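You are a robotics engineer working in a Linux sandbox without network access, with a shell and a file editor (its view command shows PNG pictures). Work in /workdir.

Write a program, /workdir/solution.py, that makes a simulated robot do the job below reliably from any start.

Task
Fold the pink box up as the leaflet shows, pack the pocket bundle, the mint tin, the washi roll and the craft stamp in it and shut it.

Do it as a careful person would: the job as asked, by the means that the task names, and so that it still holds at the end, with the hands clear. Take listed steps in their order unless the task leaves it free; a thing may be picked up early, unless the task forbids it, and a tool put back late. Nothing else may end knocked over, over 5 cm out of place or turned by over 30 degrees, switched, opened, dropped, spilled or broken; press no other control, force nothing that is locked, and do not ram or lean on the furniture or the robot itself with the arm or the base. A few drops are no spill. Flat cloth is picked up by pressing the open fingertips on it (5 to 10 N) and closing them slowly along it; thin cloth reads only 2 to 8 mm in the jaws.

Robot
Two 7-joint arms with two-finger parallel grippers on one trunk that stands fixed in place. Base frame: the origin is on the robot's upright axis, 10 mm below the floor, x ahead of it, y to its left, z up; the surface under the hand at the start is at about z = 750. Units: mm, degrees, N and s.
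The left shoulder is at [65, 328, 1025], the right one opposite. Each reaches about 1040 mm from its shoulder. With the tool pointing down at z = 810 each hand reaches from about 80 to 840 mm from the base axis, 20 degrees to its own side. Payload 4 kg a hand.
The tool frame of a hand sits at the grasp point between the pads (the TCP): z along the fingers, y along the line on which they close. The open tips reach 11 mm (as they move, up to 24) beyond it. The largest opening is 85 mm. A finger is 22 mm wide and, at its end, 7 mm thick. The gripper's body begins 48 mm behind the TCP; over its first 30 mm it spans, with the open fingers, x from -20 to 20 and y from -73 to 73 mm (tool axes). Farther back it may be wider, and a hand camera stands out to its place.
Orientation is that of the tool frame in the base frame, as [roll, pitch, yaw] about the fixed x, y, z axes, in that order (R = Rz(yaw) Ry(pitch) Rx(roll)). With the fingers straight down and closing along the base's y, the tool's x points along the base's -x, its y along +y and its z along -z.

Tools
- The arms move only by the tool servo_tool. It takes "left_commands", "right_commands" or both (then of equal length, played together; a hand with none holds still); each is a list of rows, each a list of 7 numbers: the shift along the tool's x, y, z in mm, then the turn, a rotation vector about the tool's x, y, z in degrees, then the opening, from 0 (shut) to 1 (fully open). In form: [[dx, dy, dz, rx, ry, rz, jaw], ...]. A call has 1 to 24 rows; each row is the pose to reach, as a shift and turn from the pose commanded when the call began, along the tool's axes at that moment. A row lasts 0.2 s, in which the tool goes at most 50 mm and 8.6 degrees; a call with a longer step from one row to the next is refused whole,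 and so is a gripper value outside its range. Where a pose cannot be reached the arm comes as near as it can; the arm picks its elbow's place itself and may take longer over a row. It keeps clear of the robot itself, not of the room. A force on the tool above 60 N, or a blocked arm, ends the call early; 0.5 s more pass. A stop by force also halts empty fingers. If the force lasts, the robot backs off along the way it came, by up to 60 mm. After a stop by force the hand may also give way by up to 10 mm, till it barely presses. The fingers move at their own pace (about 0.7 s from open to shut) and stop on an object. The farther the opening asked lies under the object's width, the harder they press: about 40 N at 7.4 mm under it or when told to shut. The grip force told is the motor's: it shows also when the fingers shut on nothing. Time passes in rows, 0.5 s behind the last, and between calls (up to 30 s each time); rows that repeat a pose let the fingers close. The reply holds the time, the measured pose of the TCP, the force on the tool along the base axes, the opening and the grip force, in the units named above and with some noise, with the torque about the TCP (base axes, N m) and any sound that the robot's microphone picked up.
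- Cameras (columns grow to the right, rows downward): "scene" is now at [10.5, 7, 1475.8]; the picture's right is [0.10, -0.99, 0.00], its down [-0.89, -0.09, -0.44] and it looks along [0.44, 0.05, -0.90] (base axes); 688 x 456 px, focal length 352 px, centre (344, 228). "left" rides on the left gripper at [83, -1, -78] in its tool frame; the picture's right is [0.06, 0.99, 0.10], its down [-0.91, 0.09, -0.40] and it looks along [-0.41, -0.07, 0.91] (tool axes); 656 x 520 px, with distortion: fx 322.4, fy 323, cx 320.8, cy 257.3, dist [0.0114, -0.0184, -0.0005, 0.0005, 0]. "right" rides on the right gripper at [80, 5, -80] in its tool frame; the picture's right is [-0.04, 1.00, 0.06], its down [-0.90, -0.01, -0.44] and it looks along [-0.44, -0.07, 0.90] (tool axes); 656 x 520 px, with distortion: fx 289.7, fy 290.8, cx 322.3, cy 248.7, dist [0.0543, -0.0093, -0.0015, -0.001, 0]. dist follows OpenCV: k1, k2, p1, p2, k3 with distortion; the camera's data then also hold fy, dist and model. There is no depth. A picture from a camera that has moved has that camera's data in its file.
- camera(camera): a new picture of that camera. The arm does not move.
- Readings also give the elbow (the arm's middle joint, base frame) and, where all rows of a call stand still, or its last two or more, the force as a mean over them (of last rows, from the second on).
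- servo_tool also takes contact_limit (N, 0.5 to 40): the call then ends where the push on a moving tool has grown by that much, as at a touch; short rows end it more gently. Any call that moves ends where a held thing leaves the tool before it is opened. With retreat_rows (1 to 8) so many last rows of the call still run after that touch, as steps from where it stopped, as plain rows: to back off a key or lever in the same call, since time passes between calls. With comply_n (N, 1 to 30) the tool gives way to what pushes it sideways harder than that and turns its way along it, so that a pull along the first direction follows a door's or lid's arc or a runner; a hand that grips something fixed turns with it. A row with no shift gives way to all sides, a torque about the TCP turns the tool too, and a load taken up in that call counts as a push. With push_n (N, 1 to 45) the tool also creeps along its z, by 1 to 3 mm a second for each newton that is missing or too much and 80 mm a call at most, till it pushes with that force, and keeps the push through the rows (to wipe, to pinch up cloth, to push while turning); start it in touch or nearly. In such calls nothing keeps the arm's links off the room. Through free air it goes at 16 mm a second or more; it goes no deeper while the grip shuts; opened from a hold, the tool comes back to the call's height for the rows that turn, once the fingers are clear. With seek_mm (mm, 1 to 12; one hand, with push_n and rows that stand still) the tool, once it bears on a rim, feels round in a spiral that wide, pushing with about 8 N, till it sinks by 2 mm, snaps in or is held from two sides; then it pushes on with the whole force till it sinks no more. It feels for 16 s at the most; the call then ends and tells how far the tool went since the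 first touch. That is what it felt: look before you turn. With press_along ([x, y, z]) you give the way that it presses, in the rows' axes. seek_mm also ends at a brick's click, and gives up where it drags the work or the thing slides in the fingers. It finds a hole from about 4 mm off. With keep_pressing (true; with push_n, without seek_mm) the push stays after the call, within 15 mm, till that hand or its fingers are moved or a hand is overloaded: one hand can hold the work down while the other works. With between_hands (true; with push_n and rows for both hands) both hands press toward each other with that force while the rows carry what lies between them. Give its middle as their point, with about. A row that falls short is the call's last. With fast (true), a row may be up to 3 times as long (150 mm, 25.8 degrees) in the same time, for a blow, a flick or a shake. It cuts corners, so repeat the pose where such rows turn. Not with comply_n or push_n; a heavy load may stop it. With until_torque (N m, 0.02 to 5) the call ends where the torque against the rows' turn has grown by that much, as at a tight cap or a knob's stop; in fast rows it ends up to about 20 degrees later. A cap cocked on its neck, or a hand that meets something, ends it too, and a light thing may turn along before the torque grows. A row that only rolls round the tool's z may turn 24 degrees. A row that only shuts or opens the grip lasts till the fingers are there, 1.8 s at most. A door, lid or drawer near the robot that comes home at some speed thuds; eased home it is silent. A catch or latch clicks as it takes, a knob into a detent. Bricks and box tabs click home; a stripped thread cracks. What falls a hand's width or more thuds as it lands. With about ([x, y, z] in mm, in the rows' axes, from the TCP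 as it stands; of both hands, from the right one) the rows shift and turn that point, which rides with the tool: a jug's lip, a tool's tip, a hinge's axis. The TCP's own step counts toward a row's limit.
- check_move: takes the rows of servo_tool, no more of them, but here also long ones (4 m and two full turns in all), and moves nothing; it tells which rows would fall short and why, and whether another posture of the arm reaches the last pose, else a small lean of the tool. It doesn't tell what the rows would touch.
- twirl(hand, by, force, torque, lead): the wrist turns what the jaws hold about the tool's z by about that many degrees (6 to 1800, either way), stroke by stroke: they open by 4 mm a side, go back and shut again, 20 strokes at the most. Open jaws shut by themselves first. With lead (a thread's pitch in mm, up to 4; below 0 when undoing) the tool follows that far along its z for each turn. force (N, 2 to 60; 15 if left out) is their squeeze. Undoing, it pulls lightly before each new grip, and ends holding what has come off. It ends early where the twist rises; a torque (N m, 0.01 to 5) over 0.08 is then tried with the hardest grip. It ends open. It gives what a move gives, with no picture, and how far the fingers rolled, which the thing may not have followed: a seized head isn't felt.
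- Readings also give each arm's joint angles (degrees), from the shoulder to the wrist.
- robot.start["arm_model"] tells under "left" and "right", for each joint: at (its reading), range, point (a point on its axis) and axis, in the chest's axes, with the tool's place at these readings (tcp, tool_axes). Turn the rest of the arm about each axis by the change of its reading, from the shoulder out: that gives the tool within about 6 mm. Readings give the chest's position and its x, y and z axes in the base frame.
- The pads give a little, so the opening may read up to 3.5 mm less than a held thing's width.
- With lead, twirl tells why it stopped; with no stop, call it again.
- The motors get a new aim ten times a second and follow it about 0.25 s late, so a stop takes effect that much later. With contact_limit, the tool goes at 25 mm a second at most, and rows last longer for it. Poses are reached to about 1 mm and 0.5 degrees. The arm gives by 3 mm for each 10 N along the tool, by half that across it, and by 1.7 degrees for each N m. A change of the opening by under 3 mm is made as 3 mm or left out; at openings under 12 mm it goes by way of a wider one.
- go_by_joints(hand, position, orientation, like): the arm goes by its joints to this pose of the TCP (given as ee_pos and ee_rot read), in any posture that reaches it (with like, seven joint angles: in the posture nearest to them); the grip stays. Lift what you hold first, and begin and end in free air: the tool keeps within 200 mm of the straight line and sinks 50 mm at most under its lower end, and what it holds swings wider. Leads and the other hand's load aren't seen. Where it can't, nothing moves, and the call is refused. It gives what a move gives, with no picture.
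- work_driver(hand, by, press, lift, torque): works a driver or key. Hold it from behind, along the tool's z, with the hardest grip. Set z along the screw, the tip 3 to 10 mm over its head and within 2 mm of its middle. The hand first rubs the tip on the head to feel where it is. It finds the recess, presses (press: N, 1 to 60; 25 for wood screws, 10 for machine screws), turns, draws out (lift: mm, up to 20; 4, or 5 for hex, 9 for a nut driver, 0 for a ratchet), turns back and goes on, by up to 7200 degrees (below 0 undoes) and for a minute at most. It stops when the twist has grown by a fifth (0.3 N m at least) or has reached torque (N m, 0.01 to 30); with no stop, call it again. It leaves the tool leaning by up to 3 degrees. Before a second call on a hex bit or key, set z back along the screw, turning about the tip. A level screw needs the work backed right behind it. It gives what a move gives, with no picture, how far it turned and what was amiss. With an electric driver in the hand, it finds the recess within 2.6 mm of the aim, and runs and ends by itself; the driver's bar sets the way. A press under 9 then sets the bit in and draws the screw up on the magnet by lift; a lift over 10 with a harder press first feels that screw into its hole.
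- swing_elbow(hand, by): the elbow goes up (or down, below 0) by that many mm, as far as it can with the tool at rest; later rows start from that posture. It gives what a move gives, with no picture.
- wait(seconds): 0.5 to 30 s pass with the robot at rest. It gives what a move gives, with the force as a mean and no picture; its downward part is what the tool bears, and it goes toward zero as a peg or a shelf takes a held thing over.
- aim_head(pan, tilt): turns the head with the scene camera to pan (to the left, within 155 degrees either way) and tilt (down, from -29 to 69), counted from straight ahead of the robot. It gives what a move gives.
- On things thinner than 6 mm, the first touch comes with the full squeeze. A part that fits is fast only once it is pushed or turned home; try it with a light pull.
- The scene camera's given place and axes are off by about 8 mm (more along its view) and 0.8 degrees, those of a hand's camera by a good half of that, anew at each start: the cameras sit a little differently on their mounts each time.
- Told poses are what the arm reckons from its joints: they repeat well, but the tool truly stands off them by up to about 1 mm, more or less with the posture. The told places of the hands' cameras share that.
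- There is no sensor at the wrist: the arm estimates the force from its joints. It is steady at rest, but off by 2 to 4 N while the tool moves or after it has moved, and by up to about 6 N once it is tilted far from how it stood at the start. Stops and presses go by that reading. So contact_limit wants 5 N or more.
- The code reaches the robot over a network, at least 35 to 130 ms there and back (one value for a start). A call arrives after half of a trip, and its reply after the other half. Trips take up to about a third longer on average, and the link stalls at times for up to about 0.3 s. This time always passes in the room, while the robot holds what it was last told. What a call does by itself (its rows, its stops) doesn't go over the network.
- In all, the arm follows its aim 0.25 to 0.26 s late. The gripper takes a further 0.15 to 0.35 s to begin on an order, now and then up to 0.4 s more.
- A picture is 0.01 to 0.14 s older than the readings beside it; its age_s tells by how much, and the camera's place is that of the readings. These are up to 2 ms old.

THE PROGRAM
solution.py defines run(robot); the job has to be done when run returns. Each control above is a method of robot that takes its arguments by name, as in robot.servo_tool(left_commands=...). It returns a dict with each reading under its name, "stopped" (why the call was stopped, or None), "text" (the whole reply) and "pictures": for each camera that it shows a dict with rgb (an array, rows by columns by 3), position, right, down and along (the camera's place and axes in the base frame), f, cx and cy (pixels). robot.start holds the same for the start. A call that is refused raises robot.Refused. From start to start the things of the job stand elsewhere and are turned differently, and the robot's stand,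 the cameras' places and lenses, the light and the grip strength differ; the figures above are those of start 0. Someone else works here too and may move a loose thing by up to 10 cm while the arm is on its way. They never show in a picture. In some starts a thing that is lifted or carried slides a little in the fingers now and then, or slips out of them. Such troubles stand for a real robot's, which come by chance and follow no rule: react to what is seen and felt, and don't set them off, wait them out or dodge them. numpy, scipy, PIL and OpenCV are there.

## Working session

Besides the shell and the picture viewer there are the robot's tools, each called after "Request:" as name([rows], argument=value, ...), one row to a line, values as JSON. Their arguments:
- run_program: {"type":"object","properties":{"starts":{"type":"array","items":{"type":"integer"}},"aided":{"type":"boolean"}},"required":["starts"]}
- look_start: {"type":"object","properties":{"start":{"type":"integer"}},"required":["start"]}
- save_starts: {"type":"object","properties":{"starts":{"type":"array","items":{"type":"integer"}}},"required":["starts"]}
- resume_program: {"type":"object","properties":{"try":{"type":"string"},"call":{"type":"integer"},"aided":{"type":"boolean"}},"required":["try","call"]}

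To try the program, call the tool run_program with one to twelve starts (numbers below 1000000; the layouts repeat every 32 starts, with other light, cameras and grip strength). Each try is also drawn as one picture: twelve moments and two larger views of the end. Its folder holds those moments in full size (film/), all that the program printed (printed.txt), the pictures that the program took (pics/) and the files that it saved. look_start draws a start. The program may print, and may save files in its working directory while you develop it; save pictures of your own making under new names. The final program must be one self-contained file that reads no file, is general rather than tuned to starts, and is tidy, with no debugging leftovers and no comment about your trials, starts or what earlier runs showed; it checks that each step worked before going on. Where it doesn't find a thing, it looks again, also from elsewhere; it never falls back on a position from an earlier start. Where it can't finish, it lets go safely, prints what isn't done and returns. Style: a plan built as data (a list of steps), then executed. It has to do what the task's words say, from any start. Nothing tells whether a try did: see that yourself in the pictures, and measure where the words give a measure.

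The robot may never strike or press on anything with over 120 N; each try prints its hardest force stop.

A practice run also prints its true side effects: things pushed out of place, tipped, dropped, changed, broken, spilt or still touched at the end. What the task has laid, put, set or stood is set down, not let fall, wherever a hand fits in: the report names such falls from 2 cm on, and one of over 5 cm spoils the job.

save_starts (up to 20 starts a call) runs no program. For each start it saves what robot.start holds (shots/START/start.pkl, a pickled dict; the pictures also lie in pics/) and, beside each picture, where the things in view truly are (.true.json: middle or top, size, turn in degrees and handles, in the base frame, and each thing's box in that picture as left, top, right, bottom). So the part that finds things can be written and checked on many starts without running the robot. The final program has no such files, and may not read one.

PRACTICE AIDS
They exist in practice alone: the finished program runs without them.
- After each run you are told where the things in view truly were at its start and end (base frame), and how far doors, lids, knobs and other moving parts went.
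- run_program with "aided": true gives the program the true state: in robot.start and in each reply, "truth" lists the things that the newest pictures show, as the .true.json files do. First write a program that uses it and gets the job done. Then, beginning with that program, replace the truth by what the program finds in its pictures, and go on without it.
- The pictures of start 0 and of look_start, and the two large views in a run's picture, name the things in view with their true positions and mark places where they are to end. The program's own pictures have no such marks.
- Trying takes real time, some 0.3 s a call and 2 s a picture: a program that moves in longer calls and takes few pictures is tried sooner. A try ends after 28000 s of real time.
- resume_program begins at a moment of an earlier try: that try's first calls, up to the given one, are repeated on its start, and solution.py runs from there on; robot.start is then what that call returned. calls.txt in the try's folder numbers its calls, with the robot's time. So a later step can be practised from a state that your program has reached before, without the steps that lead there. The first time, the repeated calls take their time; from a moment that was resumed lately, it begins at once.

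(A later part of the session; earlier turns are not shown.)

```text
truly, at the start (base frame, mm): pink box middle [483.0, -19.0, 746.0], turned 166.0 degrees; pocket bundle middle [404.0, 243.0, 754.0], turned -57.0 degrees; pink box inside top [482.0, -21.0, 748.0], turned 166.0 degrees; mint tin middle [392.0, 358.0, 754.0], turned -21.0 degrees; washi roll middle [533.0, 253.0, 754.0], turned 44.0 degrees; craft stamp middle [527.0, 352.0, 755.0], turned 89.0 degrees; pink box right side middle [380.0, 6.0, 746.0], turned to -0.0 degrees (shut 90.0, open 0.0); pink box right back ear middle [356.0, -92.0, 746.0], turned to 0.0 degrees (shut 90.0, open 0.0); pink box back wall middle [458.0, -118.0, 746.0], turned to -0.0 degrees (shut 90.0, open 0.0); pink box right front ear middle [404.0, 105.0, 746.0], turned to -0.0 degrees (shut 90.0, open 0.0); pink box front wall middle [507.0, 79.0, 746.0], turned to -0.0 degrees (shut 90.0, open 0.0); pink box right lid wing middle [342.0, -191.0, 746.0], turned to 0.0 degrees (shut 90.0, open 0.0); pink box wall top middle [514.0, 106.0, 746.0], turned to -0.0 degrees (shut 90.0, open 0.0); pink box lid middle [435.0, -211.0, 746.0], turned to 0.0 degrees (shut 90.0, open 0.0); pink box left side middle [586.0, -45.0, 746.0], turned to -0.0 degrees (shut 90.0, open 0.0); pink box inner wall middle [520.0, 133.0, 746.0], turned to 0.0 degrees (shut 90.0, open 0.0)
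truly, at the end (base frame, mm): pink box middle [436.0, 21.0, 746.0], turned -175.0 degrees; pink box wall top middle [429.0, 94.0, 795.0], turned to 90.7 degrees (shut 90.0, open 0.0); pink box front wall middle [429.0, 97.0, 771.0], turned to 89.4 degrees (shut 90.0, open 0.0); pink box lid flap middle [430.0, 85.0, 775.0], turned to 87.0 degrees (shut 90.0, open 0.0); pink box inner wall middle [430.0, 90.0, 771.0], turned to 88.5 degrees (shut 90.0, open 0.0); pink box back wall middle [443.0, -57.0, 771.0], turned to 87.4 degrees (shut 90.0, open 0.0); pink box left back ear middle [497.0, -48.0, 771.0], turned to 89.5 degrees (shut 90.0, open 0.0); pink box lid middle [437.0, 13.0, 795.0], turned to 92.7 degrees (shut 90.0, open 0.0); pink box right lid wing middle [362.0, 10.0, 776.0], turned to 96.3 degrees (shut 90.0, open 0.0); pink box right side middle [355.0, 13.0, 771.0], turned to 89.7 degrees (shut 90.0, open 0.0); pink box left lid wing middle [513.0, 24.0, 776.0], turned to 89.9 degrees (shut 90.0, open 0.0); pink box left side middle [517.0, 28.0, 771.0], turned to 89.7 degrees (shut 90.0, open 0.0); leaflet middle [802.0, -138.0, 877.0], turned -100.0 degrees
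truly, parts that move: pink box right side turns from 90 (shut) to 0 (open) degrees: -0 at the start, -0 to 143.6 on the way, 89.7 at the end; pink box right back ear turns from 90 (shut) to 0 (open) degrees: 0 at the start, -20.9 to 157.5 on the way, 89.4 at the end; pink box back wall turns from 90 (shut) to 0 (open) degrees: -0 at the start, -0.1 to 90.5 on the way, 87.4 at the end; pink box right front ear turns from 90 (shut) to 0 (open) degrees: -0 at the start, -20.9 to 159.4 on the way, 89.6 at the end; pink box front wall turns from 90 (shut) to 0 (open) degrees: -0 at the start, -0.1 to 91.8 on the way, 89.4 at the end; pink box right lid wing turns from 90 (shut) to 0 (open) degrees: 0 at the start, 0 to 166.8 on the way, 96.3 at the end; pink box wall top turns from 90 (shut) to 0 (open) degrees: -0 at the start, -0.1 to 94 on the way, 90.7 at the end; pink box lid turns from 90 (shut) to 0 (open) degrees: 0 at the start, -0.3 to 92.9 on the way, 92.7 at the end
done: clear the view
done: find the flat box
done: lay it square
done: check the cameras
done: fold the near side up
done: make room behind
done: fold the far side up
done: fold the far back ear in
done: fold the near back ear in
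done: fold the far front ear in
done: fold the near front ear in
done: raise the front wall
done: roll it over till its tabs catch
done: draw the lid into reach
done: fold the near wing up
done: make room behind the lid
done: fold the far wing up
done: fold the flap up
done: raise the back wall
done: look for the things
done: pack the pocket bundle
done: pack the mint tin
done: pack the washi roll
done: pack the craft stamp
done: shut the lid

start 273: the program ran to its end; ended at 832 s after 437 calls; force stops 0; side effects: none; picture: runs/077_start273/film.png
truly, at the start (base frame, mm): pink box middle [408.0, -230.0, 751.0], turned 175.0 degrees; pocket bundle middle [402.0, 109.0, 759.0], turned -77.0 degrees; pink box inside top [408.0, -232.0, 753.0], turned 175.0 degrees; mint tin middle [328.0, 252.0, 760.0], turned -2.0 degrees; washi roll middle [431.0, 258.0, 759.0], turned -14.0 degrees; craft stamp middle [493.0, 162.0, 760.0], turned -105.0 degrees; leaflet middle [707.0, -197.0, 883.0], turned -88.0 degrees; pink box left front ear middle [523.0, -137.0, 751.0], turned to -0.0 degrees (shut 90.0, open 0.0); pink box left side middle [514.0, -239.0, 751.0], turned to -0.0 degrees (shut 90.0, open 0.0); pink box front wall middle [417.0, -129.0, 751.0], turned to -0.0 degrees (shut 90.0, open 0.0); pink box wall top middle [419.0, -101.0, 751.0], turned to -0.0 degrees (shut 90.0, open 0.0); pink box inner wall middle [421.0, -74.0, 751.0], turned to 0.0 degrees (shut 90.0, open 0.0); pink box left back ear middle [505.0, -339.0, 751.0], turned to 0.0 degrees (shut 90.0, open 0.0); pink box back wall middle [400.0, -331.0, 751.0], turned to -0.0 degrees (shut 90.0, open 0.0); pink box right front ear middle [311.0, -119.0, 751.0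], turned to -0.0 degrees (shut 90.0, open 0.0); pink box right side middle [302.0, -221.0, 751.0], turned to -0.0 degrees (shut 90.0, open 0.0)
truly, at the end (base frame, mm): pink box middle [372.0, -37.0, 751.0], turned -175.0 degrees; pink box inside top [372.0, -38.0, 753.0], turned -175.0 degrees; pink box wall top middle [366.0, 37.0, 800.0], turned to 90.7 degrees (shut 90.0, open 0.0); pink box front wall middle [366.0, 40.0, 776.0], turned to 89.4 degrees (shut 90.0, open 0.0); pink box lid flap middle [367.0, 28.0, 781.0], turned to 87.4 degrees (shut 90.0, open 0.0); pink box inner wall middle [367.0, 33.0, 776.0], turned to 88.5 degrees (shut 90.0, open 0.0); pink box back wall middle [378.0, -114.0, 776.0], turned to 87.4 degrees (shut 90.0, open 0.0); pink box left back ear middle [432.0, -105.0, 776.0], turned to 89.9 degrees (shut 90.0, open 0.0); pink box lid middle [373.0, -44.0, 801.0], turned to 92.2 degrees (shut 90.0, open 0.0); pink box right lid wing middle [298.0, -47.0, 782.0], turned to 95.9 degrees (shut 90.0, open 0.0); pink box right side middle [291.0, -43.0, 776.0], turned to 89.7 degrees (shut 90.0, open 0.0); pink box left lid wing middle [449.0, -35.0, 782.0], turned to 89.7 degrees (shut 90.0, open 0.0); pink box left side middle [454.0, -30.0, 776.0], turned to 89.7 degrees (shut 90.0, open 0.0); leaflet middle [707.0, -197.0, 883.0], turned -88.0 degrees
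truly, parts that move: pink box left front ear turns from 90 (shut) to 0 (open) degrees: -0 at the start, -23.3 to 156.2 on the way, 89.6 at the end; pink box left side turns from 90 (shut) to 0 (open) degrees: -0 at the start, -0 to 144.5 on the way, 89.7 at the end; pink box front wall turns from 90 (shut) to 0 (open) degrees: -0 at the start, -0.1 to 92.6 on the way, 89.4 at the end; pink box wall top turns from 90 (shut) to 0 (open) degrees: -0 at the start, -0.1 to 93.9 on the way, 90.7 at the end; pink box inner wall turns from 90 (shut) to 0 (open) degrees: 0 at the start, 0 to 121.9 on the way, 88.5 at the end; pink box left back ear turns from 90 (shut) to 0 (open) degrees: 0 at the start, -23.3 to 159.9 on the way, 89.9 at the end; pink box back wall turns from 90 (shut) to 0 (open) degrees: -0 at the start, -0.1 to 90.5 on the way, 87.4 at the end; pink box right front ear turns from 90 (shut) to 0 (open) degrees: -0 at the start, -24 to 160.7 on the way, 89.6 at the end
done: clear the view
done: find the flat box
done: lay it square
done: check the cameras
done: fold the near side up
done: make room behind
done: fold the far side up
done: fold the far back ear in
done: fold the near back ear in
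done: fold the far front ear in
done: fold the near front ear in
done: raise the front wall
done: roll it over till its tabs catch
done: draw the lid into reach
done: fold the near wing up
done: make room behind the lid
done: fold the far wing up
done: fold the flap up
done: raise the back wall
done: look for the things
done: pack the pocket bundle
done: pack the mint tin
done: pack the washi roll
done: pack the craft stamp
done: shut the lid

start 274: the program ran to its end; ended at 825 s after 438 calls; force stops 0; side effects: none; picture: runs/077_start274/film.png
truly, at the start (base frame, mm): pink box middle [416.0, -175.0, 748.0], turned 136.0 degrees; pocket bundle middle [453.0, 220.0, 756.0], turned 31.0 degrees; pink box inside top [414.0, -177.0, 749.0], turned 136.0 degrees; mint tin middle [403.0, 104.0, 757.0], turned -10.0 degrees; washi roll middle [539.0, 145.0, 756.0], turned 4.0 degrees; craft stamp middle [533.0, 240.0, 756.0], turned 89.0 degrees; pink box left back ear middle [421.0, -322.0, 748.0], turned to 0.0 degrees (shut 90.0, open 0.0); pink box left side middle [492.0, -250.0, 748.0], turned to -0.0 degrees (shut 90.0, open 0.0); leaflet middle [698.0, -199.0, 879.0], turned -95.0 degrees; pink box left lid wing middle [344.0, -386.0, 748.0], turned to 0.0 degrees (shut 90.0, open 0.0); pink box left front ear middle [563.0, -176.0, 748.0], turned to -0.0 degrees (shut 90.0, open 0.0); pink box back wall middle [345.0, -248.0, 748.0], turned to -0.0 degrees (shut 90.0, open 0.0); pink box lid middle [278.0, -316.0, 748.0], turned to -0.0 degrees (shut 90.0, open 0.0); pink box front wall middle [486.0, -103.0, 748.0], turned to -0.0 degrees (shut 90.0, open 0.0); pink box wall top middle [506.0, -83.0, 748.0], turned to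 -0.0 degrees (shut 90.0, open 0.0); pink box inner wall middle [525.0, -63.0, 748.0], turned to 0.0 degrees (shut 90.0, open 0.0)
truly, at the end (base frame, mm): pink box middle [393.0, -54.0, 748.0], turned 173.0 degrees; pink box inside top [393.0, -56.0, 749.0], turned 173.0 degrees; pink box wall top middle [402.0, 19.0, 797.0], turned to 90.6 degrees (shut 90.0, open 0.0); pink box front wall middle [402.0, 22.0, 772.0], turned to 89.4 degrees (shut 90.0, open 0.0); pink box lid flap middle [401.0, 11.0, 776.0], turned to 87.0 degrees (shut 90.0, open 0.0); pink box inner wall middle [401.0, 15.0, 772.0], turned to 88.6 degrees (shut 90.0, open 0.0); pink box back wall middle [384.0, -131.0, 772.0], turned to 87.4 degrees (shut 90.0, open 0.0); pink box left back ear middle [439.0, -133.0, 772.0], turned to 89.5 degrees (shut 90.0, open 0.0); pink box lid middle [392.0, -61.0, 797.0], turned to 92.6 degrees (shut 90.0, open 0.0); pink box right lid wing middle [318.0, -49.0, 778.0], turned to 95.8 degrees (shut 90.0, open 0.0); pink box right side middle [312.0, -45.0, 772.0], turned to 89.7 degrees (shut 90.0, open 0.0); pink box left lid wing middle [469.0, -67.0, 778.0], turned to 89.8 degrees (shut 90.0, open 0.0); pink box left side middle [474.0, -63.0, 772.0], turned to 89.7 degrees (shut 90.0, open 0.0); leaflet middle [698.0, -199.0, 879.0], turned -95.0 degrees
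truly, parts that move: pink box left back ear turns from 90 (shut) to 0 (open) degrees: 0 at the start, -22.8 to 159.7 on the way, 89.5 at the end; pink box left side turns from 90 (shut) to 0 (open) degrees: -0 at the start, -0 to 144.3 on the way, 89.7 at the end; pink box left lid wing turns from 90 (shut) to 0 (open) degrees: 0 at the start, 0 to 166.2 on the way, 89.8 at the end; pink box left front ear turns from 90 (shut) to 0 (open) degrees: -0 at the start, -22.9 to 158.9 on the way, 89.6 at the end; pink box back wall turns from 90 (shut) to 0 (open) degrees: -0 at the start, -0.1 to 90.5 on the way, 87.4 at the end; pink box lid turns from 90 (shut) to 0 (open) degrees: -0 at the start, -0.3 to 92.8 on the way, 92.6 at the end; pink box front wall turns from 90 (shut) to 0 (open) degrees: -0 at the start, -0 to 92.7 on the way, 89.4 at the end; pink box wall top turns from 90 (shut) to 0 (open) degrees: -0 at the start, -0.1 to 93.9 on the way, 90.6 at the end
done: clear the view
done: find the flat box
done: lay it square
done: check the cameras
done: fold the near side up
done: make room behind
done: fold the far side up
done: fold the far back ear in
done: fold the near back ear in
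done: fold the far front ear in
done: fold the near front ear in
done: raise the front wall
done: roll it over till its tabs catch
done: draw the lid into reach
done: fold the near wing up
done: make room behind the lid
done: fold the far wing up
done: fold the flap up
done: raise the back wall
done: look for the things
done: pack the pocket bundle
done: pack the mint tin
done: pack the washi roll
done: pack the craft stamp
done: shut the lid

start 275: the program ran to its end; ended at 933 s after 473 calls; force stops 0; side effects: none; picture: runs/077_start275/film.png
truly, at the start (base frame, mm): pink box middle [527.0, -198.0, 740.0], turned -172.0 degrees; pocket bundle middle [489.0, 51.0, 748.0], turned -89.0 degrees; pink box inside top [527.0, -199.0, 742.0], turned -172.0 degrees; mint tin middle [459.0, 198.0, 748.0], turned -20.0 degrees; washi roll middle [556.0, 186.0, 748.0], turned 3.0 degrees; craft stamp middle [557.0, 80.0, 749.0], turned -87.0 degrees; pink box right side middle [422.0, -212.0, 740.0], turned to -0.0 degrees (shut 90.0, open 0.0); pink box right front ear middle [408.0, -111.0, 740.0], turned to -0.0 degrees (shut 90.0, open 0.0); pink box right back ear middle [436.0, -312.0, 740.0], turned to 0.0 degrees (shut 90.0, open 0.0); pink box front wall middle [513.0, -97.0, 740.0], turned to -0.0 degrees (shut 90.0, open 0.0); pink box wall top middle [509.0, -70.0, 740.0], turned to -0.0 degrees (shut 90.0, open 0.0); pink box back wall middle [541.0, -298.0, 740.0], turned to -0.0 degrees (shut 90.0, open 0.0); pink box inner wall middle [505.0, -42.0, 740.0], turned to 0.0 degrees (shut 90.0, open 0.0); pink box right lid wing middle [460.0, -409.0, 740.0], turned to 0.0 degrees (shut 90.0, open 0.0); pink box left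 side middle [632.0, -183.0, 740.0], turned to -0.0 degrees (shut 90.0, open 0.0); pink box left front ear middle [618.0, -81.0, 740.0], turned to -0.0 degrees (shut 90.0, open 0.0)
truly, at the end (base frame, mm): pink box middle [455.0, -79.0, 740.0], turned 178.0 degrees; pink box inside top [455.0, -80.0, 742.0], turned 178.0 degrees; pink box wall top middle [458.0, -5.0, 789.0], turned to 90.8 degrees (shut 90.0, open 0.0); pink box front wall middle [458.0, -2.0, 765.0], turned to 89.4 degrees (shut 90.0, open 0.0); pink box lid flap middle [457.0, -13.0, 771.0], turned to 87.5 degrees (shut 90.0, open 0.0); pink box inner wall middle [458.0, -9.0, 765.0], turned to 88.3 degrees (shut 90.0, open 0.0); pink box back wall middle [452.0, -156.0, 765.0], turned to 87.4 degrees (shut 90.0, open 0.0); pink box left back ear middle [506.0, -154.0, 765.0], turned to 89.4 degrees (shut 90.0, open 0.0); pink box lid middle [455.0, -86.0, 790.0], turned to 92.1 degrees (shut 90.0, open 0.0); pink box right lid wing middle [378.0, -79.0, 771.0], turned to 89.9 degrees (shut 90.0, open 0.0); pink box right side middle [373.0, -75.0, 765.0], turned to 89.7 degrees (shut 90.0, open 0.0); pink box left lid wing middle [530.0, -85.0, 771.0], turned to 95.7 degrees (shut 90.0, open 0.0); pink box left side middle [536.0, -82.0, 765.0], turned to 89.7 degrees (shut 90.0, open 0.0); leaflet middle [849.0, -276.0, 872.0], turned -102.0 degrees
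truly, parts that move: pink box right side turns from 90 (shut) to 0 (open) degrees: -0 at the start, -0 to 144.5 on the way, 89.7 at the end; pink box right front ear turns from 90 (shut) to 0 (open) degrees: -0 at the start, -23.2 to 157.6 on the way, 89.6 at the end; pink box right back ear turns from 90 (shut) to 0 (open) degrees: 0 at the start, -23.2 to 159.7 on the way, 89.8 at the end; pink box front wall turns from 90 (shut) to 0 (open) degrees: -0 at the start, -0.1 to 93 on the way, 89.4 at the end; pink box wall top turns from 90 (shut) to 0 (open) degrees: -0 at the start, -0.1 to 92.5 on the way, 90.8 at the end; pink box back wall turns from 90 (shut) to 0 (open) degrees: -0 at the start, -0.1 to 90.5 on the way, 87.4 at the end; pink box inner wall turns from 90 (shut) to 0 (open) degrees: 0 at the start, 0 to 88.3 on the way, 88.3 at the end; pink box right lid wing turns from 90 (shut) to 0 (open) degrees: 0 at the start, 0 to 166.1 on the way, 89.9 at the end
done: clear the view
done: find the flat box
done: lay it square
done: check the cameras
done: fold the near side up
done: make room behind
done: fold the far side up
done: fold the far back ear in
done: fold the near back ear in
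done: fold the far front ear in
done: fold the near front ear in
done: raise the front wall
done: roll it over till its tabs catch
done: draw the lid into reach
done: fold the near wing up
done: make room behind the lid
done: fold the far wing up
done: fold the flap up
done: raise the back wall
done: look for the things
done: pack the pocket bundle
done: pack the mint tin
done: pack the washi roll
done: pack the craft stamp
done: shut the lid
```

```bash
cd /workdir && cmp solution.py dev/solution_077.py && echo same && ls runs | tail -15 && ls runs/077_start271 && cat dev/fin.py && cat runs/077_start271/printed.txt
```

```text
same
076_start172
076_start173
076_start174
077_start256
077_start259
077_start261
077_start263
077_start264
077_start266
077_start267
077_start271
077_start272
077_start273
077_start274
077_start275
calls.txt
film
film.png
pics
printed.txt
solution.py
# helpers for runs of the final build (no rec.pkl): views from pics + json
exec(open('/workdir/dev/load.py').read())
def fview(r,n):
    f=glob.glob(rundir(r)+f'/pics/{n:03d}_*.png')[0]; cam=f[:-4].split('_')[-1]
    p=json.load(open(f[:-3]+'json')); p['rgb']=cv2.imread(f)[...,::-1]
    return View(cam,p,np.zeros((0,4)),np.zeros(6))
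def fnums(r,cam): return sorted(int(f.split('/')[-1].split('_')[0]) for f in glob.glob(rundir(r)+f'/pics/*_{cam}.png'))
done: clear the view
done: find the flat box
done: lay it square
done: check the cameras
done: fold the near side up
done: make room behind
done: fold the far side up
done: fold the far back ear in
done: fold the near back ear in
done: fold the far front ear in
done: fold the near front ear in
done: raise the front wall
done: roll it over till its tabs catch
done: draw the lid into reach
done: fold the near wing up
done: make room behind the lid
done: fold the far wing up
done: fold the flap up
done: raise the back wall
done: look for the things
done: pack the pocket bundle
done: pack the mint tin
done: pack the washi roll
done: pack the craft stamp
done: shut the lid
```

```bash
cd /workdir && sed -n 1,420p solution.py
```

```text
"""Folds the pink mailer box as its leaflet shows, packs the four things in it and shuts it.

One hand pins the card to the table while a fingertip of the other creases a panel past its
spring-back. A hinged model of the box is fitted to the pictures before and after every stroke.

Box frame: origin on the table under the middle of the box's floor, +Y toward the front wall
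(the robot's left), +X away from the robot, Z up. Units: mm, degrees, N and s.
"""
from collections import namedtuple
from contextlib import suppress
from functools import lru_cache
from itertools import combinations, product

import cv2
import numpy as np
from scipy.optimize import least_squares
from scipy.spatial.transform import Rotation


class Failed(Exception):
    """A move or a check didn't go as it should."""


# ---------------------------------------------------------------- geometry

X, Y, Z = np.eye(3)


def vec(*values):
    return np.array(values, float)


def sin(degrees):
    return np.sin(np.radians(degrees))


def cos(degrees):
    return np.cos(np.radians(degrees))


def norm(v):
    return np.linalg.norm(v, axis=-1)


def unit(v):
    return v / np.maximum(norm(v), 1e-9)[..., None]


def turn(rotation_vector):
    return cv2.Rodrigues(np.radians(rotation_vector))[0]


def yaw_of(direction):
    return np.degrees(np.arctan2(direction[1], direction[0]))


def turn_between(a, b):
    """The rotation vector from axes a to axes b, along a."""
    return np.degrees(Rotation.from_matrix(a.T @ b).as_rotvec())


def span(first, last, step):
    return np.linspace(first, last, int(np.ceil(abs(last - first) / step)) + 1)


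def down(yaw=0, lean_x=0, lean_y=0):
    """Axes of a hand that points down, yawed, with its body leaning toward +X and +Y."""
    return turn(vec(-lean_y, lean_x, 0)) @ turn(yaw * Z) @ np.diag([1., -1., -1.])


# ---------------------------------------------------------------- the box

CARD = 3.0
RIM = 52.0                    # height of the folded box
SIDES = {'near': -1, 'far': 1}
Panel = namedtuple('Panel', 'parent hinge out length outline')


def cut_out_blank():
    """The panels as they lie flat. Each outline begins and ends on the panel's hinge."""
    def mirrored(*half):
        return list(half) + [(-x, y) for x, y in reversed(half)]

    table = {
        'floor': (None, (0, 0), (0, 1), 76.5, mirrored((81.5, -76.6), (81.5, 76.5))),
        'front wall': ('floor', (0, 76.5), (0, 1), 49.1, mirrored((81.5, 76.5), (81.5, 125.6))),
        'wall top': ('front wall', (0, 125.6), (0, 1), 6.8, mirrored((78, 125.6), (78, 132.4))),
        'inner wall': ('wall top', (0, 132.4), (0, 1), 47, mirrored((78, 132.4), (76.2, 178.8))),
        'back wall': ('floor', (0, -76.6), (0, -1), 49.1, mirrored((81.5, -76.6), (81.5, -125.7))),
        'lid': ('back wall', (0, -125.7), (0, -1), 143.3, mirrored((77.2, -125.7), (77.2, -269))),
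        'flap': ('lid', (0, -269), (0, -1), 41, mirrored((72, -269), (61, -310))),
    }
    for side, s in SIDES.items():
        def on_side(*points):
            return [(s * x, y) for x, y in points]

        table[side + ' side'] = ('floor', (s * 81.5, 0), (s, 0), 49,
                                 on_side((81.5, -73.3), (130.5, -73.3), (130.5, 73.3), (81.5, 73.3)))
        table[side + ' front ear'] = (side + ' side', (s * 106, 73.3), (0, 1), 58.7,
                                      on_side((84, 73.3), (84, 132.6), (118.5, 132.6), (128.6, 112), (128.6, 73.3)))
        table[side + ' back ear'] = (side + ' side', (s * 106, -73.3), (0, -1), 55.7,
                                     on_side((84, -73.3), (84, -129.7), (118.7, -129.7), (128.6, -110), (128.6, -73.3)))
        table[side + ' wing'] = ('lid', (s * 77.2, -200), (s, 0), 41,
                                 on_side((77.2, -131), (91, -136.5), (101.5, -146.5), (110, -160), (118.2, -180),
                                         (118.2, -248), (77.2, -263)))
    return {name: Panel(parent, vec(*hinge, CARD / 2), vec(*out, 0), length, np.array(outline, float))
            for name, (parent, hinge, out, length, outline) in table.items()}


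PANELS = cut_out_blank()


class Box:
    """Where the box lies and how far each of its panels is folded."""

    def __init__(self, origin=(0, 0, 0), yaw=0.0, angles=None):
        self.origin = vec(*origin)
        self.yaw = yaw
        self.angles = {**dict.fromkeys(PANELS, 0.0), **(angles or {})}

    @property
    def axes(self):
        return turn(self.yaw * Z)

    def to_base(self, points):
        return self.origin + np.asarray(points, float) @ self.axes.T

    def from_base(self, points):
        return (np.asarray(points, float) - self.origin) @ self.axes

    def folded(self, angles):
        return Box(self.origin, self.yaw, {**self.angles, **angles})

    def frames(self):
        """For each panel, the axes and the shift that take the flat blank's points to the base frame."""
        frames = {}
        for name, panel in PANELS.items():
            axes, shift = frames[panel.parent] if panel.parent else (self.axes, self.origin)
            fold = turn(vec(panel.out[1], -panel.out[0], 0) * self.angles[name])
            frames[name] = axes @ fold, shift + axes @ (panel.hinge - fold @ panel.hinge)
        return frames


# ---------------------------------------------------------------- the arms

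HANDS = {'left': 1, 'right': -1}
OTHER = {'left': 'right', 'right': 'left'}
WIDEST = 85.0
FINGER = 11.0                 # half the width of a fingertip
HAND_LENGTH = 310.0           # from the wrist to the shut fingertips
ELBOW_UP = [0, 20, 0, 90, 0, 70, 0]

# A waypoint in the box frame: the middle between the fingertips, the hand's axes, the opening,
# the force to bear there, the longest row on the way and the least number of rows.
Way = namedtuple('Way', 'tip axes gap force stride rows', defaults=(None, None, None, (0, 0, 0), None, 1))


def tip_reach(gap):
    """How far the fingertips stand beyond the TCP at this opening."""
    return np.sqrt(57.5 ** 2 - (np.clip(gap, 0, WIDEST) / 2 - 5.7) ** 2) - 33.2


class Arms:
    """Moves the fingertips along waypoints, and bears forces through the give of the arms."""

    def __init__(self, robot, box):
        self.robot = robot
        self.box = box
        self.reading = robot.start
        self.model = robot.start['arm_model']
        self.aim = {hand: (*self.pose(hand), min(self.gap(hand), WIDEST)) for hand in HANDS}
        self.shoulders = {hand: self.joints(hand)[0][1] for hand in HANDS}
        self.carrying = None          # the waypoint at which a held thing was picked up

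    def pose(self, hand):
        axes = Rotation.from_euler('xyz', self.reading[hand + '_ee_rot'], degrees=True).as_matrix()
        return vec(*self.reading[hand + '_ee_pos']), axes

    def gap(self, hand):
        return self.reading[hand + '_finger_gap']

    def grips(self, hand):
        return self.gap(hand) > self.aim[hand][2] + 1.5

    def tip(self, hand):
        tcp, axes = self.pose(hand)
        return self.box.from_base(tcp + axes[:, 2] * tip_reach(self.gap(hand)))

    def force(self, hand):
        return vec(*self.reading[hand + '_force']) @ self.box.axes

    def joints(self, hand):
        """A point on each joint's axis and that axis, in the base frame."""
        model = self.model[hand]
        axes, shift = np.array(self.reading['chest axes']).T, vec(*self.reading['chest position'])
        points, directions = [], []
        for point, axis, at, now in zip(model['point'], model['axis'], model['at'],
                                        self.reading[hand + '_joint angles']):
            point, axis = vec(*point), unit(vec(*axis))
            points.append(axes @ point + shift)
            directions.append(axes @ axis)
            bend = turn(axis * (now - at))
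            shift, axes = shift + axes @ (point - bend @ point), axes @ bend
        return np.array(points), np.array(directions)

    def give(self, hand):
        """The matrix of how far the fingertips yield to a force (mm/N, base axes)."""
        points, directions = self.joints(hand)
        tcp, axes = self.pose(hand)
        along = axes[:, 2]
        jacobian = np.cross(directions, tcp + 24 * along - points).T / 1000
        in_joints = jacobian @ np.diag([1.1] * 4 + [1.5] * 3) @ jacobian.T
        return in_joints + 0.15 * np.eye(3) + 0.16 * np.outer(along, along)

    def stretch(self, hand, tip, axes):
        """The way from the shoulder to the wrist, in the box frame, with the hand at this pose."""
        return tip - HAND_LENGTH * axes[:, 2] - self.box.from_base(self.shoulders[hand])

    def within_reach(self, hand, tip, axes):
        """These axes, leant about the fingertips where the arm would be stretched or folded too far."""
        for _ in range(3):
            arm = self.stretch(hand, tip, axes)
            excess = norm(arm) - np.clip(norm(arm), 260, 722)
            axes = turn(np.degrees(np.cross(axes[:, 2], unit(arm)) * excess / HAND_LENGTH)) @ axes
        return axes

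    def rows(self, hand, ways, stride=45):
        give, frame = self.give(hand), self.box.axes
        tcp, axes, gap = self.aim[hand]
        rows = []
        for way in ways:
            way = way if isinstance(way, Way) else Way(way)
            next_tcp, next_axes = tcp, axes if way.axes is None else frame @ way.axes
            gap = gap if way.gap is None else way.gap
            if way.tip is not None:
                next_axes = frame @ self.within_reach(hand, way.tip, frame.T @ next_axes)
                next_tcp = self.box.to_base(way.tip) - next_axes[:, 2] * tip_reach(gap) + give @ frame @ way.force
            swing = turn_between(axes, next_axes)
            if norm(swing) > 90 and (axes @ turn(swing / 2))[0, 0] < -0.7:
                swing -= 360 * unit(swing)        # the wrist can't take the camera round behind
            count = int(np.ceil(max(way.rows, norm(next_tcp - tcp) / (way.stride or stride), norm(swing) / 8)))
            rows += [(tcp + (next_tcp - tcp) * k / count, axes @ turn(swing * k / count), gap)
                     for k in range(1, count + 1)]
            tcp, axes = next_tcp, next_axes
        return rows

    def play(self, rows, **options):
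        """Plays rows for one hand or both. Tells whether they ended early at a touch."""
        while any(rows.values()):
            count = min(24, max(map(len, rows.values())))
            commands = {}
            for hand, own in rows.items():
                tcp, axes, _ = self.aim[hand]
                part = (own + (own[-1:] or [self.aim[hand]]) * count)[:count]
                commands[hand + '_commands'] = [
                    vec(*(p - tcp) @ axes, *turn_between(axes, a), gap / WIDEST).tolist() for p, a, gap in part]
                self.aim[hand] = part[-1]
            self.reading = self.robot.servo_tool(**commands, **options)
            text, stopped = self.reading['text'], self.reading['stopped']
            if stopped and 'held thing left' in text and not self.carrying:
                # Card that slides between the jaws is no loss: both hands go on from that row.
                count = int(text.split('stopped in row ')[1].split()[0].strip(':')) - 1
                rows = {hand: rows.get(hand) or [self.aim[hand]] * (count + 1) for hand in HANDS}
                self.resync()
            elif stopped:
                self.resync()
                if 'contact_limit' in options and 'held thing left' not in text:
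                    return True
                raise Failed(f'a move was stopped ({stopped})')
            elif 'short' in text:
                self.resync(rows)
                raise Failed('an arm fell short of its aim')
            rows = {hand: own[count:] for hand, own in rows.items()}
        return False

    def resync(self, hands=HANDS):
        for hand in hands:
            self.aim[hand] = *self.pose(hand), self.aim[hand][2]

    def go(self, hand, *ways, stride=45, **options):
        return self.play({hand: self.rows(hand, ways, stride)}, **options)

    def go_both(self, left, right):
        self.play({'left': self.rows('left', left), 'right': self.rows('right', right)})

    def way_up(self, hand, height):
        """Takes the load off the hand, then rises straight to this height."""
        tip = self.tip(hand)
        return [Way(tip, stride=8), Way(vec(tip[0], tip[1], max(height, tip[2])))]

    def rise(self, hand, height=90):
        self.go(hand, *self.way_up(hand, height))

    def hop(self, hand, tip, axes=down(), height=90, gap=0):
        """Up, across at this height, and down to the place."""
        height = max(height, tip[2])
        self.go(hand, *self.way_up(hand, height), Way((tip[0], tip[1], height), axes, gap), Way(tip, stride=30))

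    def press(self, hand, force, seconds):
        """Bears a force on what is under the fingertips, and follows as that gives way."""
        for _ in range(seconds):
            self.go(hand, Way(self.tip(hand), force=force, rows=3))

    def wait(self, seconds):
        self.reading = self.robot.wait(seconds=seconds)

    def unwind(self, hand, place):
        """Brings the arm to its elbow-up posture near a place, with the fingers down and the camera ahead."""
        for offset in product((0, 50), (0, -40, 40), (0, -50, 50)):
            with suppress(self.robot.Refused):
                self.reading = self.robot.go_by_joints(hand=hand, position=list(place + offset),
                                                       orientation=[180, 0, 0], like=ELBOW_UP)
                return self.resync([hand])
        raise Failed('an arm finds no way to its posture')


# ---------------------------------------------------------------- pictures

MOUNT_SLACK = {'scene': (8, 8, 12, 0.8, 0.8, 0.8), **dict.fromkeys(HANDS, (4, 4, 6, 0.5, 0.5, 0.5))}


def blur(image, sigma):
    return cv2.GaussianBlur(image.astype(np.float32), (0, 0), sigma)


def robot_balls(arms, camera):
    """Centres and radii of balls that cover what this camera may see of the robot."""
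    balls = []
    for hand in HANDS:
        tcp, axes = arms.pose(hand)
        gap = arms.gap(hand)
        parts = [(0, side * out, up, radius) for side in (-1, 1) for out, up, radius in (
            (gap / 2 + 3, 8, 17), (gap / 2 + 8, 28, 20), (gap / 2 + 18, 50, 24), (gap / 4 + 30, 72, 28),
            (45, 92, 30), (10, 85, 30))] + [(0, 0, 125, 47)]
        if hand != camera:
            parts += [(83, 0, 104, 38), (55, 0, 200, 58)] + [(0, 0, up, 54) for up in (170, 215, 260)]
            joints = arms.joints(hand)[0]
            for a, b in ((1, 3), (3, 5)):
                balls += [(*centre, 68) for centre in np.linspace(joints[a], joints[b], 8)]
        balls += [(*(tcp + axes @ (x, y, tip_reach(gap) - up)), radius) for x, y, up, radius in parts]
    return np.array(balls)


class View:
    """A picture with its camera. The mount is the camera's error: a shift and a turn in its own axes."""

    def __init__(self, camera, picture, balls, mount):
        self.camera = camera
        self.picture = picture
        self.balls = balls
        self.colour = np.log(blur(picture['rgb'], 0.7) + 8)
        self.pink = self.colour @ np.float32([0.5, -1.5, 1])
        self.red = self.colour[..., 0] - self.colour[..., 1]
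        self.remount(mount)

    def remount(self, mount):
        told = np.array([self.picture[axis] for axis in ('right', 'down', 'along')], float).T
        self.position = vec(*self.picture['position']) + told @ mount[:3]
        self.axes = told @ turn(mount[3:])

    def project(self, points):
        lens = self.picture
        local = (points - self.position) @ self.axes
        x, y = (local[..., k] / np.maximum(local[..., 2], 1) for k in (0, 1))
        k1, k2, p1, p2, k3 = lens.get('dist', np.zeros(5))
        r2 = np.minimum(x * x + y * y, 3)
        radial = 1 + r2 * (k1 + r2 * (k2 + r2 * k3))
        u = x * radial + 2 * p1 * x * y + p2 * (r2 + 2 * x * x)
        v = y * radial + 2 * p2 * x * y + p1 * (r2 + 2 * y * y)
        return np.stack([u * lens['f'] + lens['cx'], v * lens.get('fy', lens['f']) + lens['cy']], -1)

    @staticmethod
    def sample(image, pixels):
        return cv2.remap(image, pixels.astype(np.float32), None, cv2.INTER_LINEAR, borderMode=cv2.BORDER_REPLICATE)

    def sees(self, points):
        """Which points lie in the picture and not behind the robot."""
        pixels = self.project(points)
        seen = ((pixels > 5) & (pixels < np.array(self.pink.shape[::-1]) - 6)).all(-1)
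        rays, depth = unit(points - self.position), norm(points - self.position)
        for *centre, radius in self.balls:
            to_ball = centre - self.position
            along = rays @ to_ball
            seen &= (to_ball @ to_ball - along ** 2 > radius ** 2) | (along < 0) | (along > depth + radius)
        return seen

    def on_level(self, points, height):
        """Where the rays through these points meet a level plane."""
        rays = points - self.position
        return self.position + rays * ((height - self.position[2]) / np.minimum(rays[..., 2], -1))[..., None]


class Map:
    """A view redrawn from straight above, on a level square. Rows run along x, columns along y."""

    def __init__(self, view, centre, radius, step):
        self.view, self.step = view, step
        ticks = np.arange(-radius, radius + step / 2, step)
        self.points = centre + ticks[:, None, None] * X + ticks[None, :, None] * Y
        pixels = view.project(self.points)
        self.colour = view.sample(view.colour, pixels)
        self.pink = view.sample(view.pink, pixels)
        self.seen = view.sees(self.points)

    def covered_by(self, box):
        mask = np.zeros(self.pink.shape, np.uint8)
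        for name, (axes, shift) in box.frames().items():
            corners = np.insert(PANELS[name].outline, 2, CARD, 1) @ axes.T + shift
            cells = (self.view.on_level(corners, self.points[0, 0, 2]) - self.points[0, 0]) / self.step
            cv2.fillPoly(mask, [np.int32(np.round(cells[:, 1::-1]))], 1)
        return mask > 0

    def grown(self, mask, by):
        return cv2.distanceTransform(np.uint8(~mask), cv2.DIST_L2, 5) <= by / self.step


# ---------------------------------------------------------------- seeing the box

def within(outline, points):
    """Which points lie inside a convex outline."""
```

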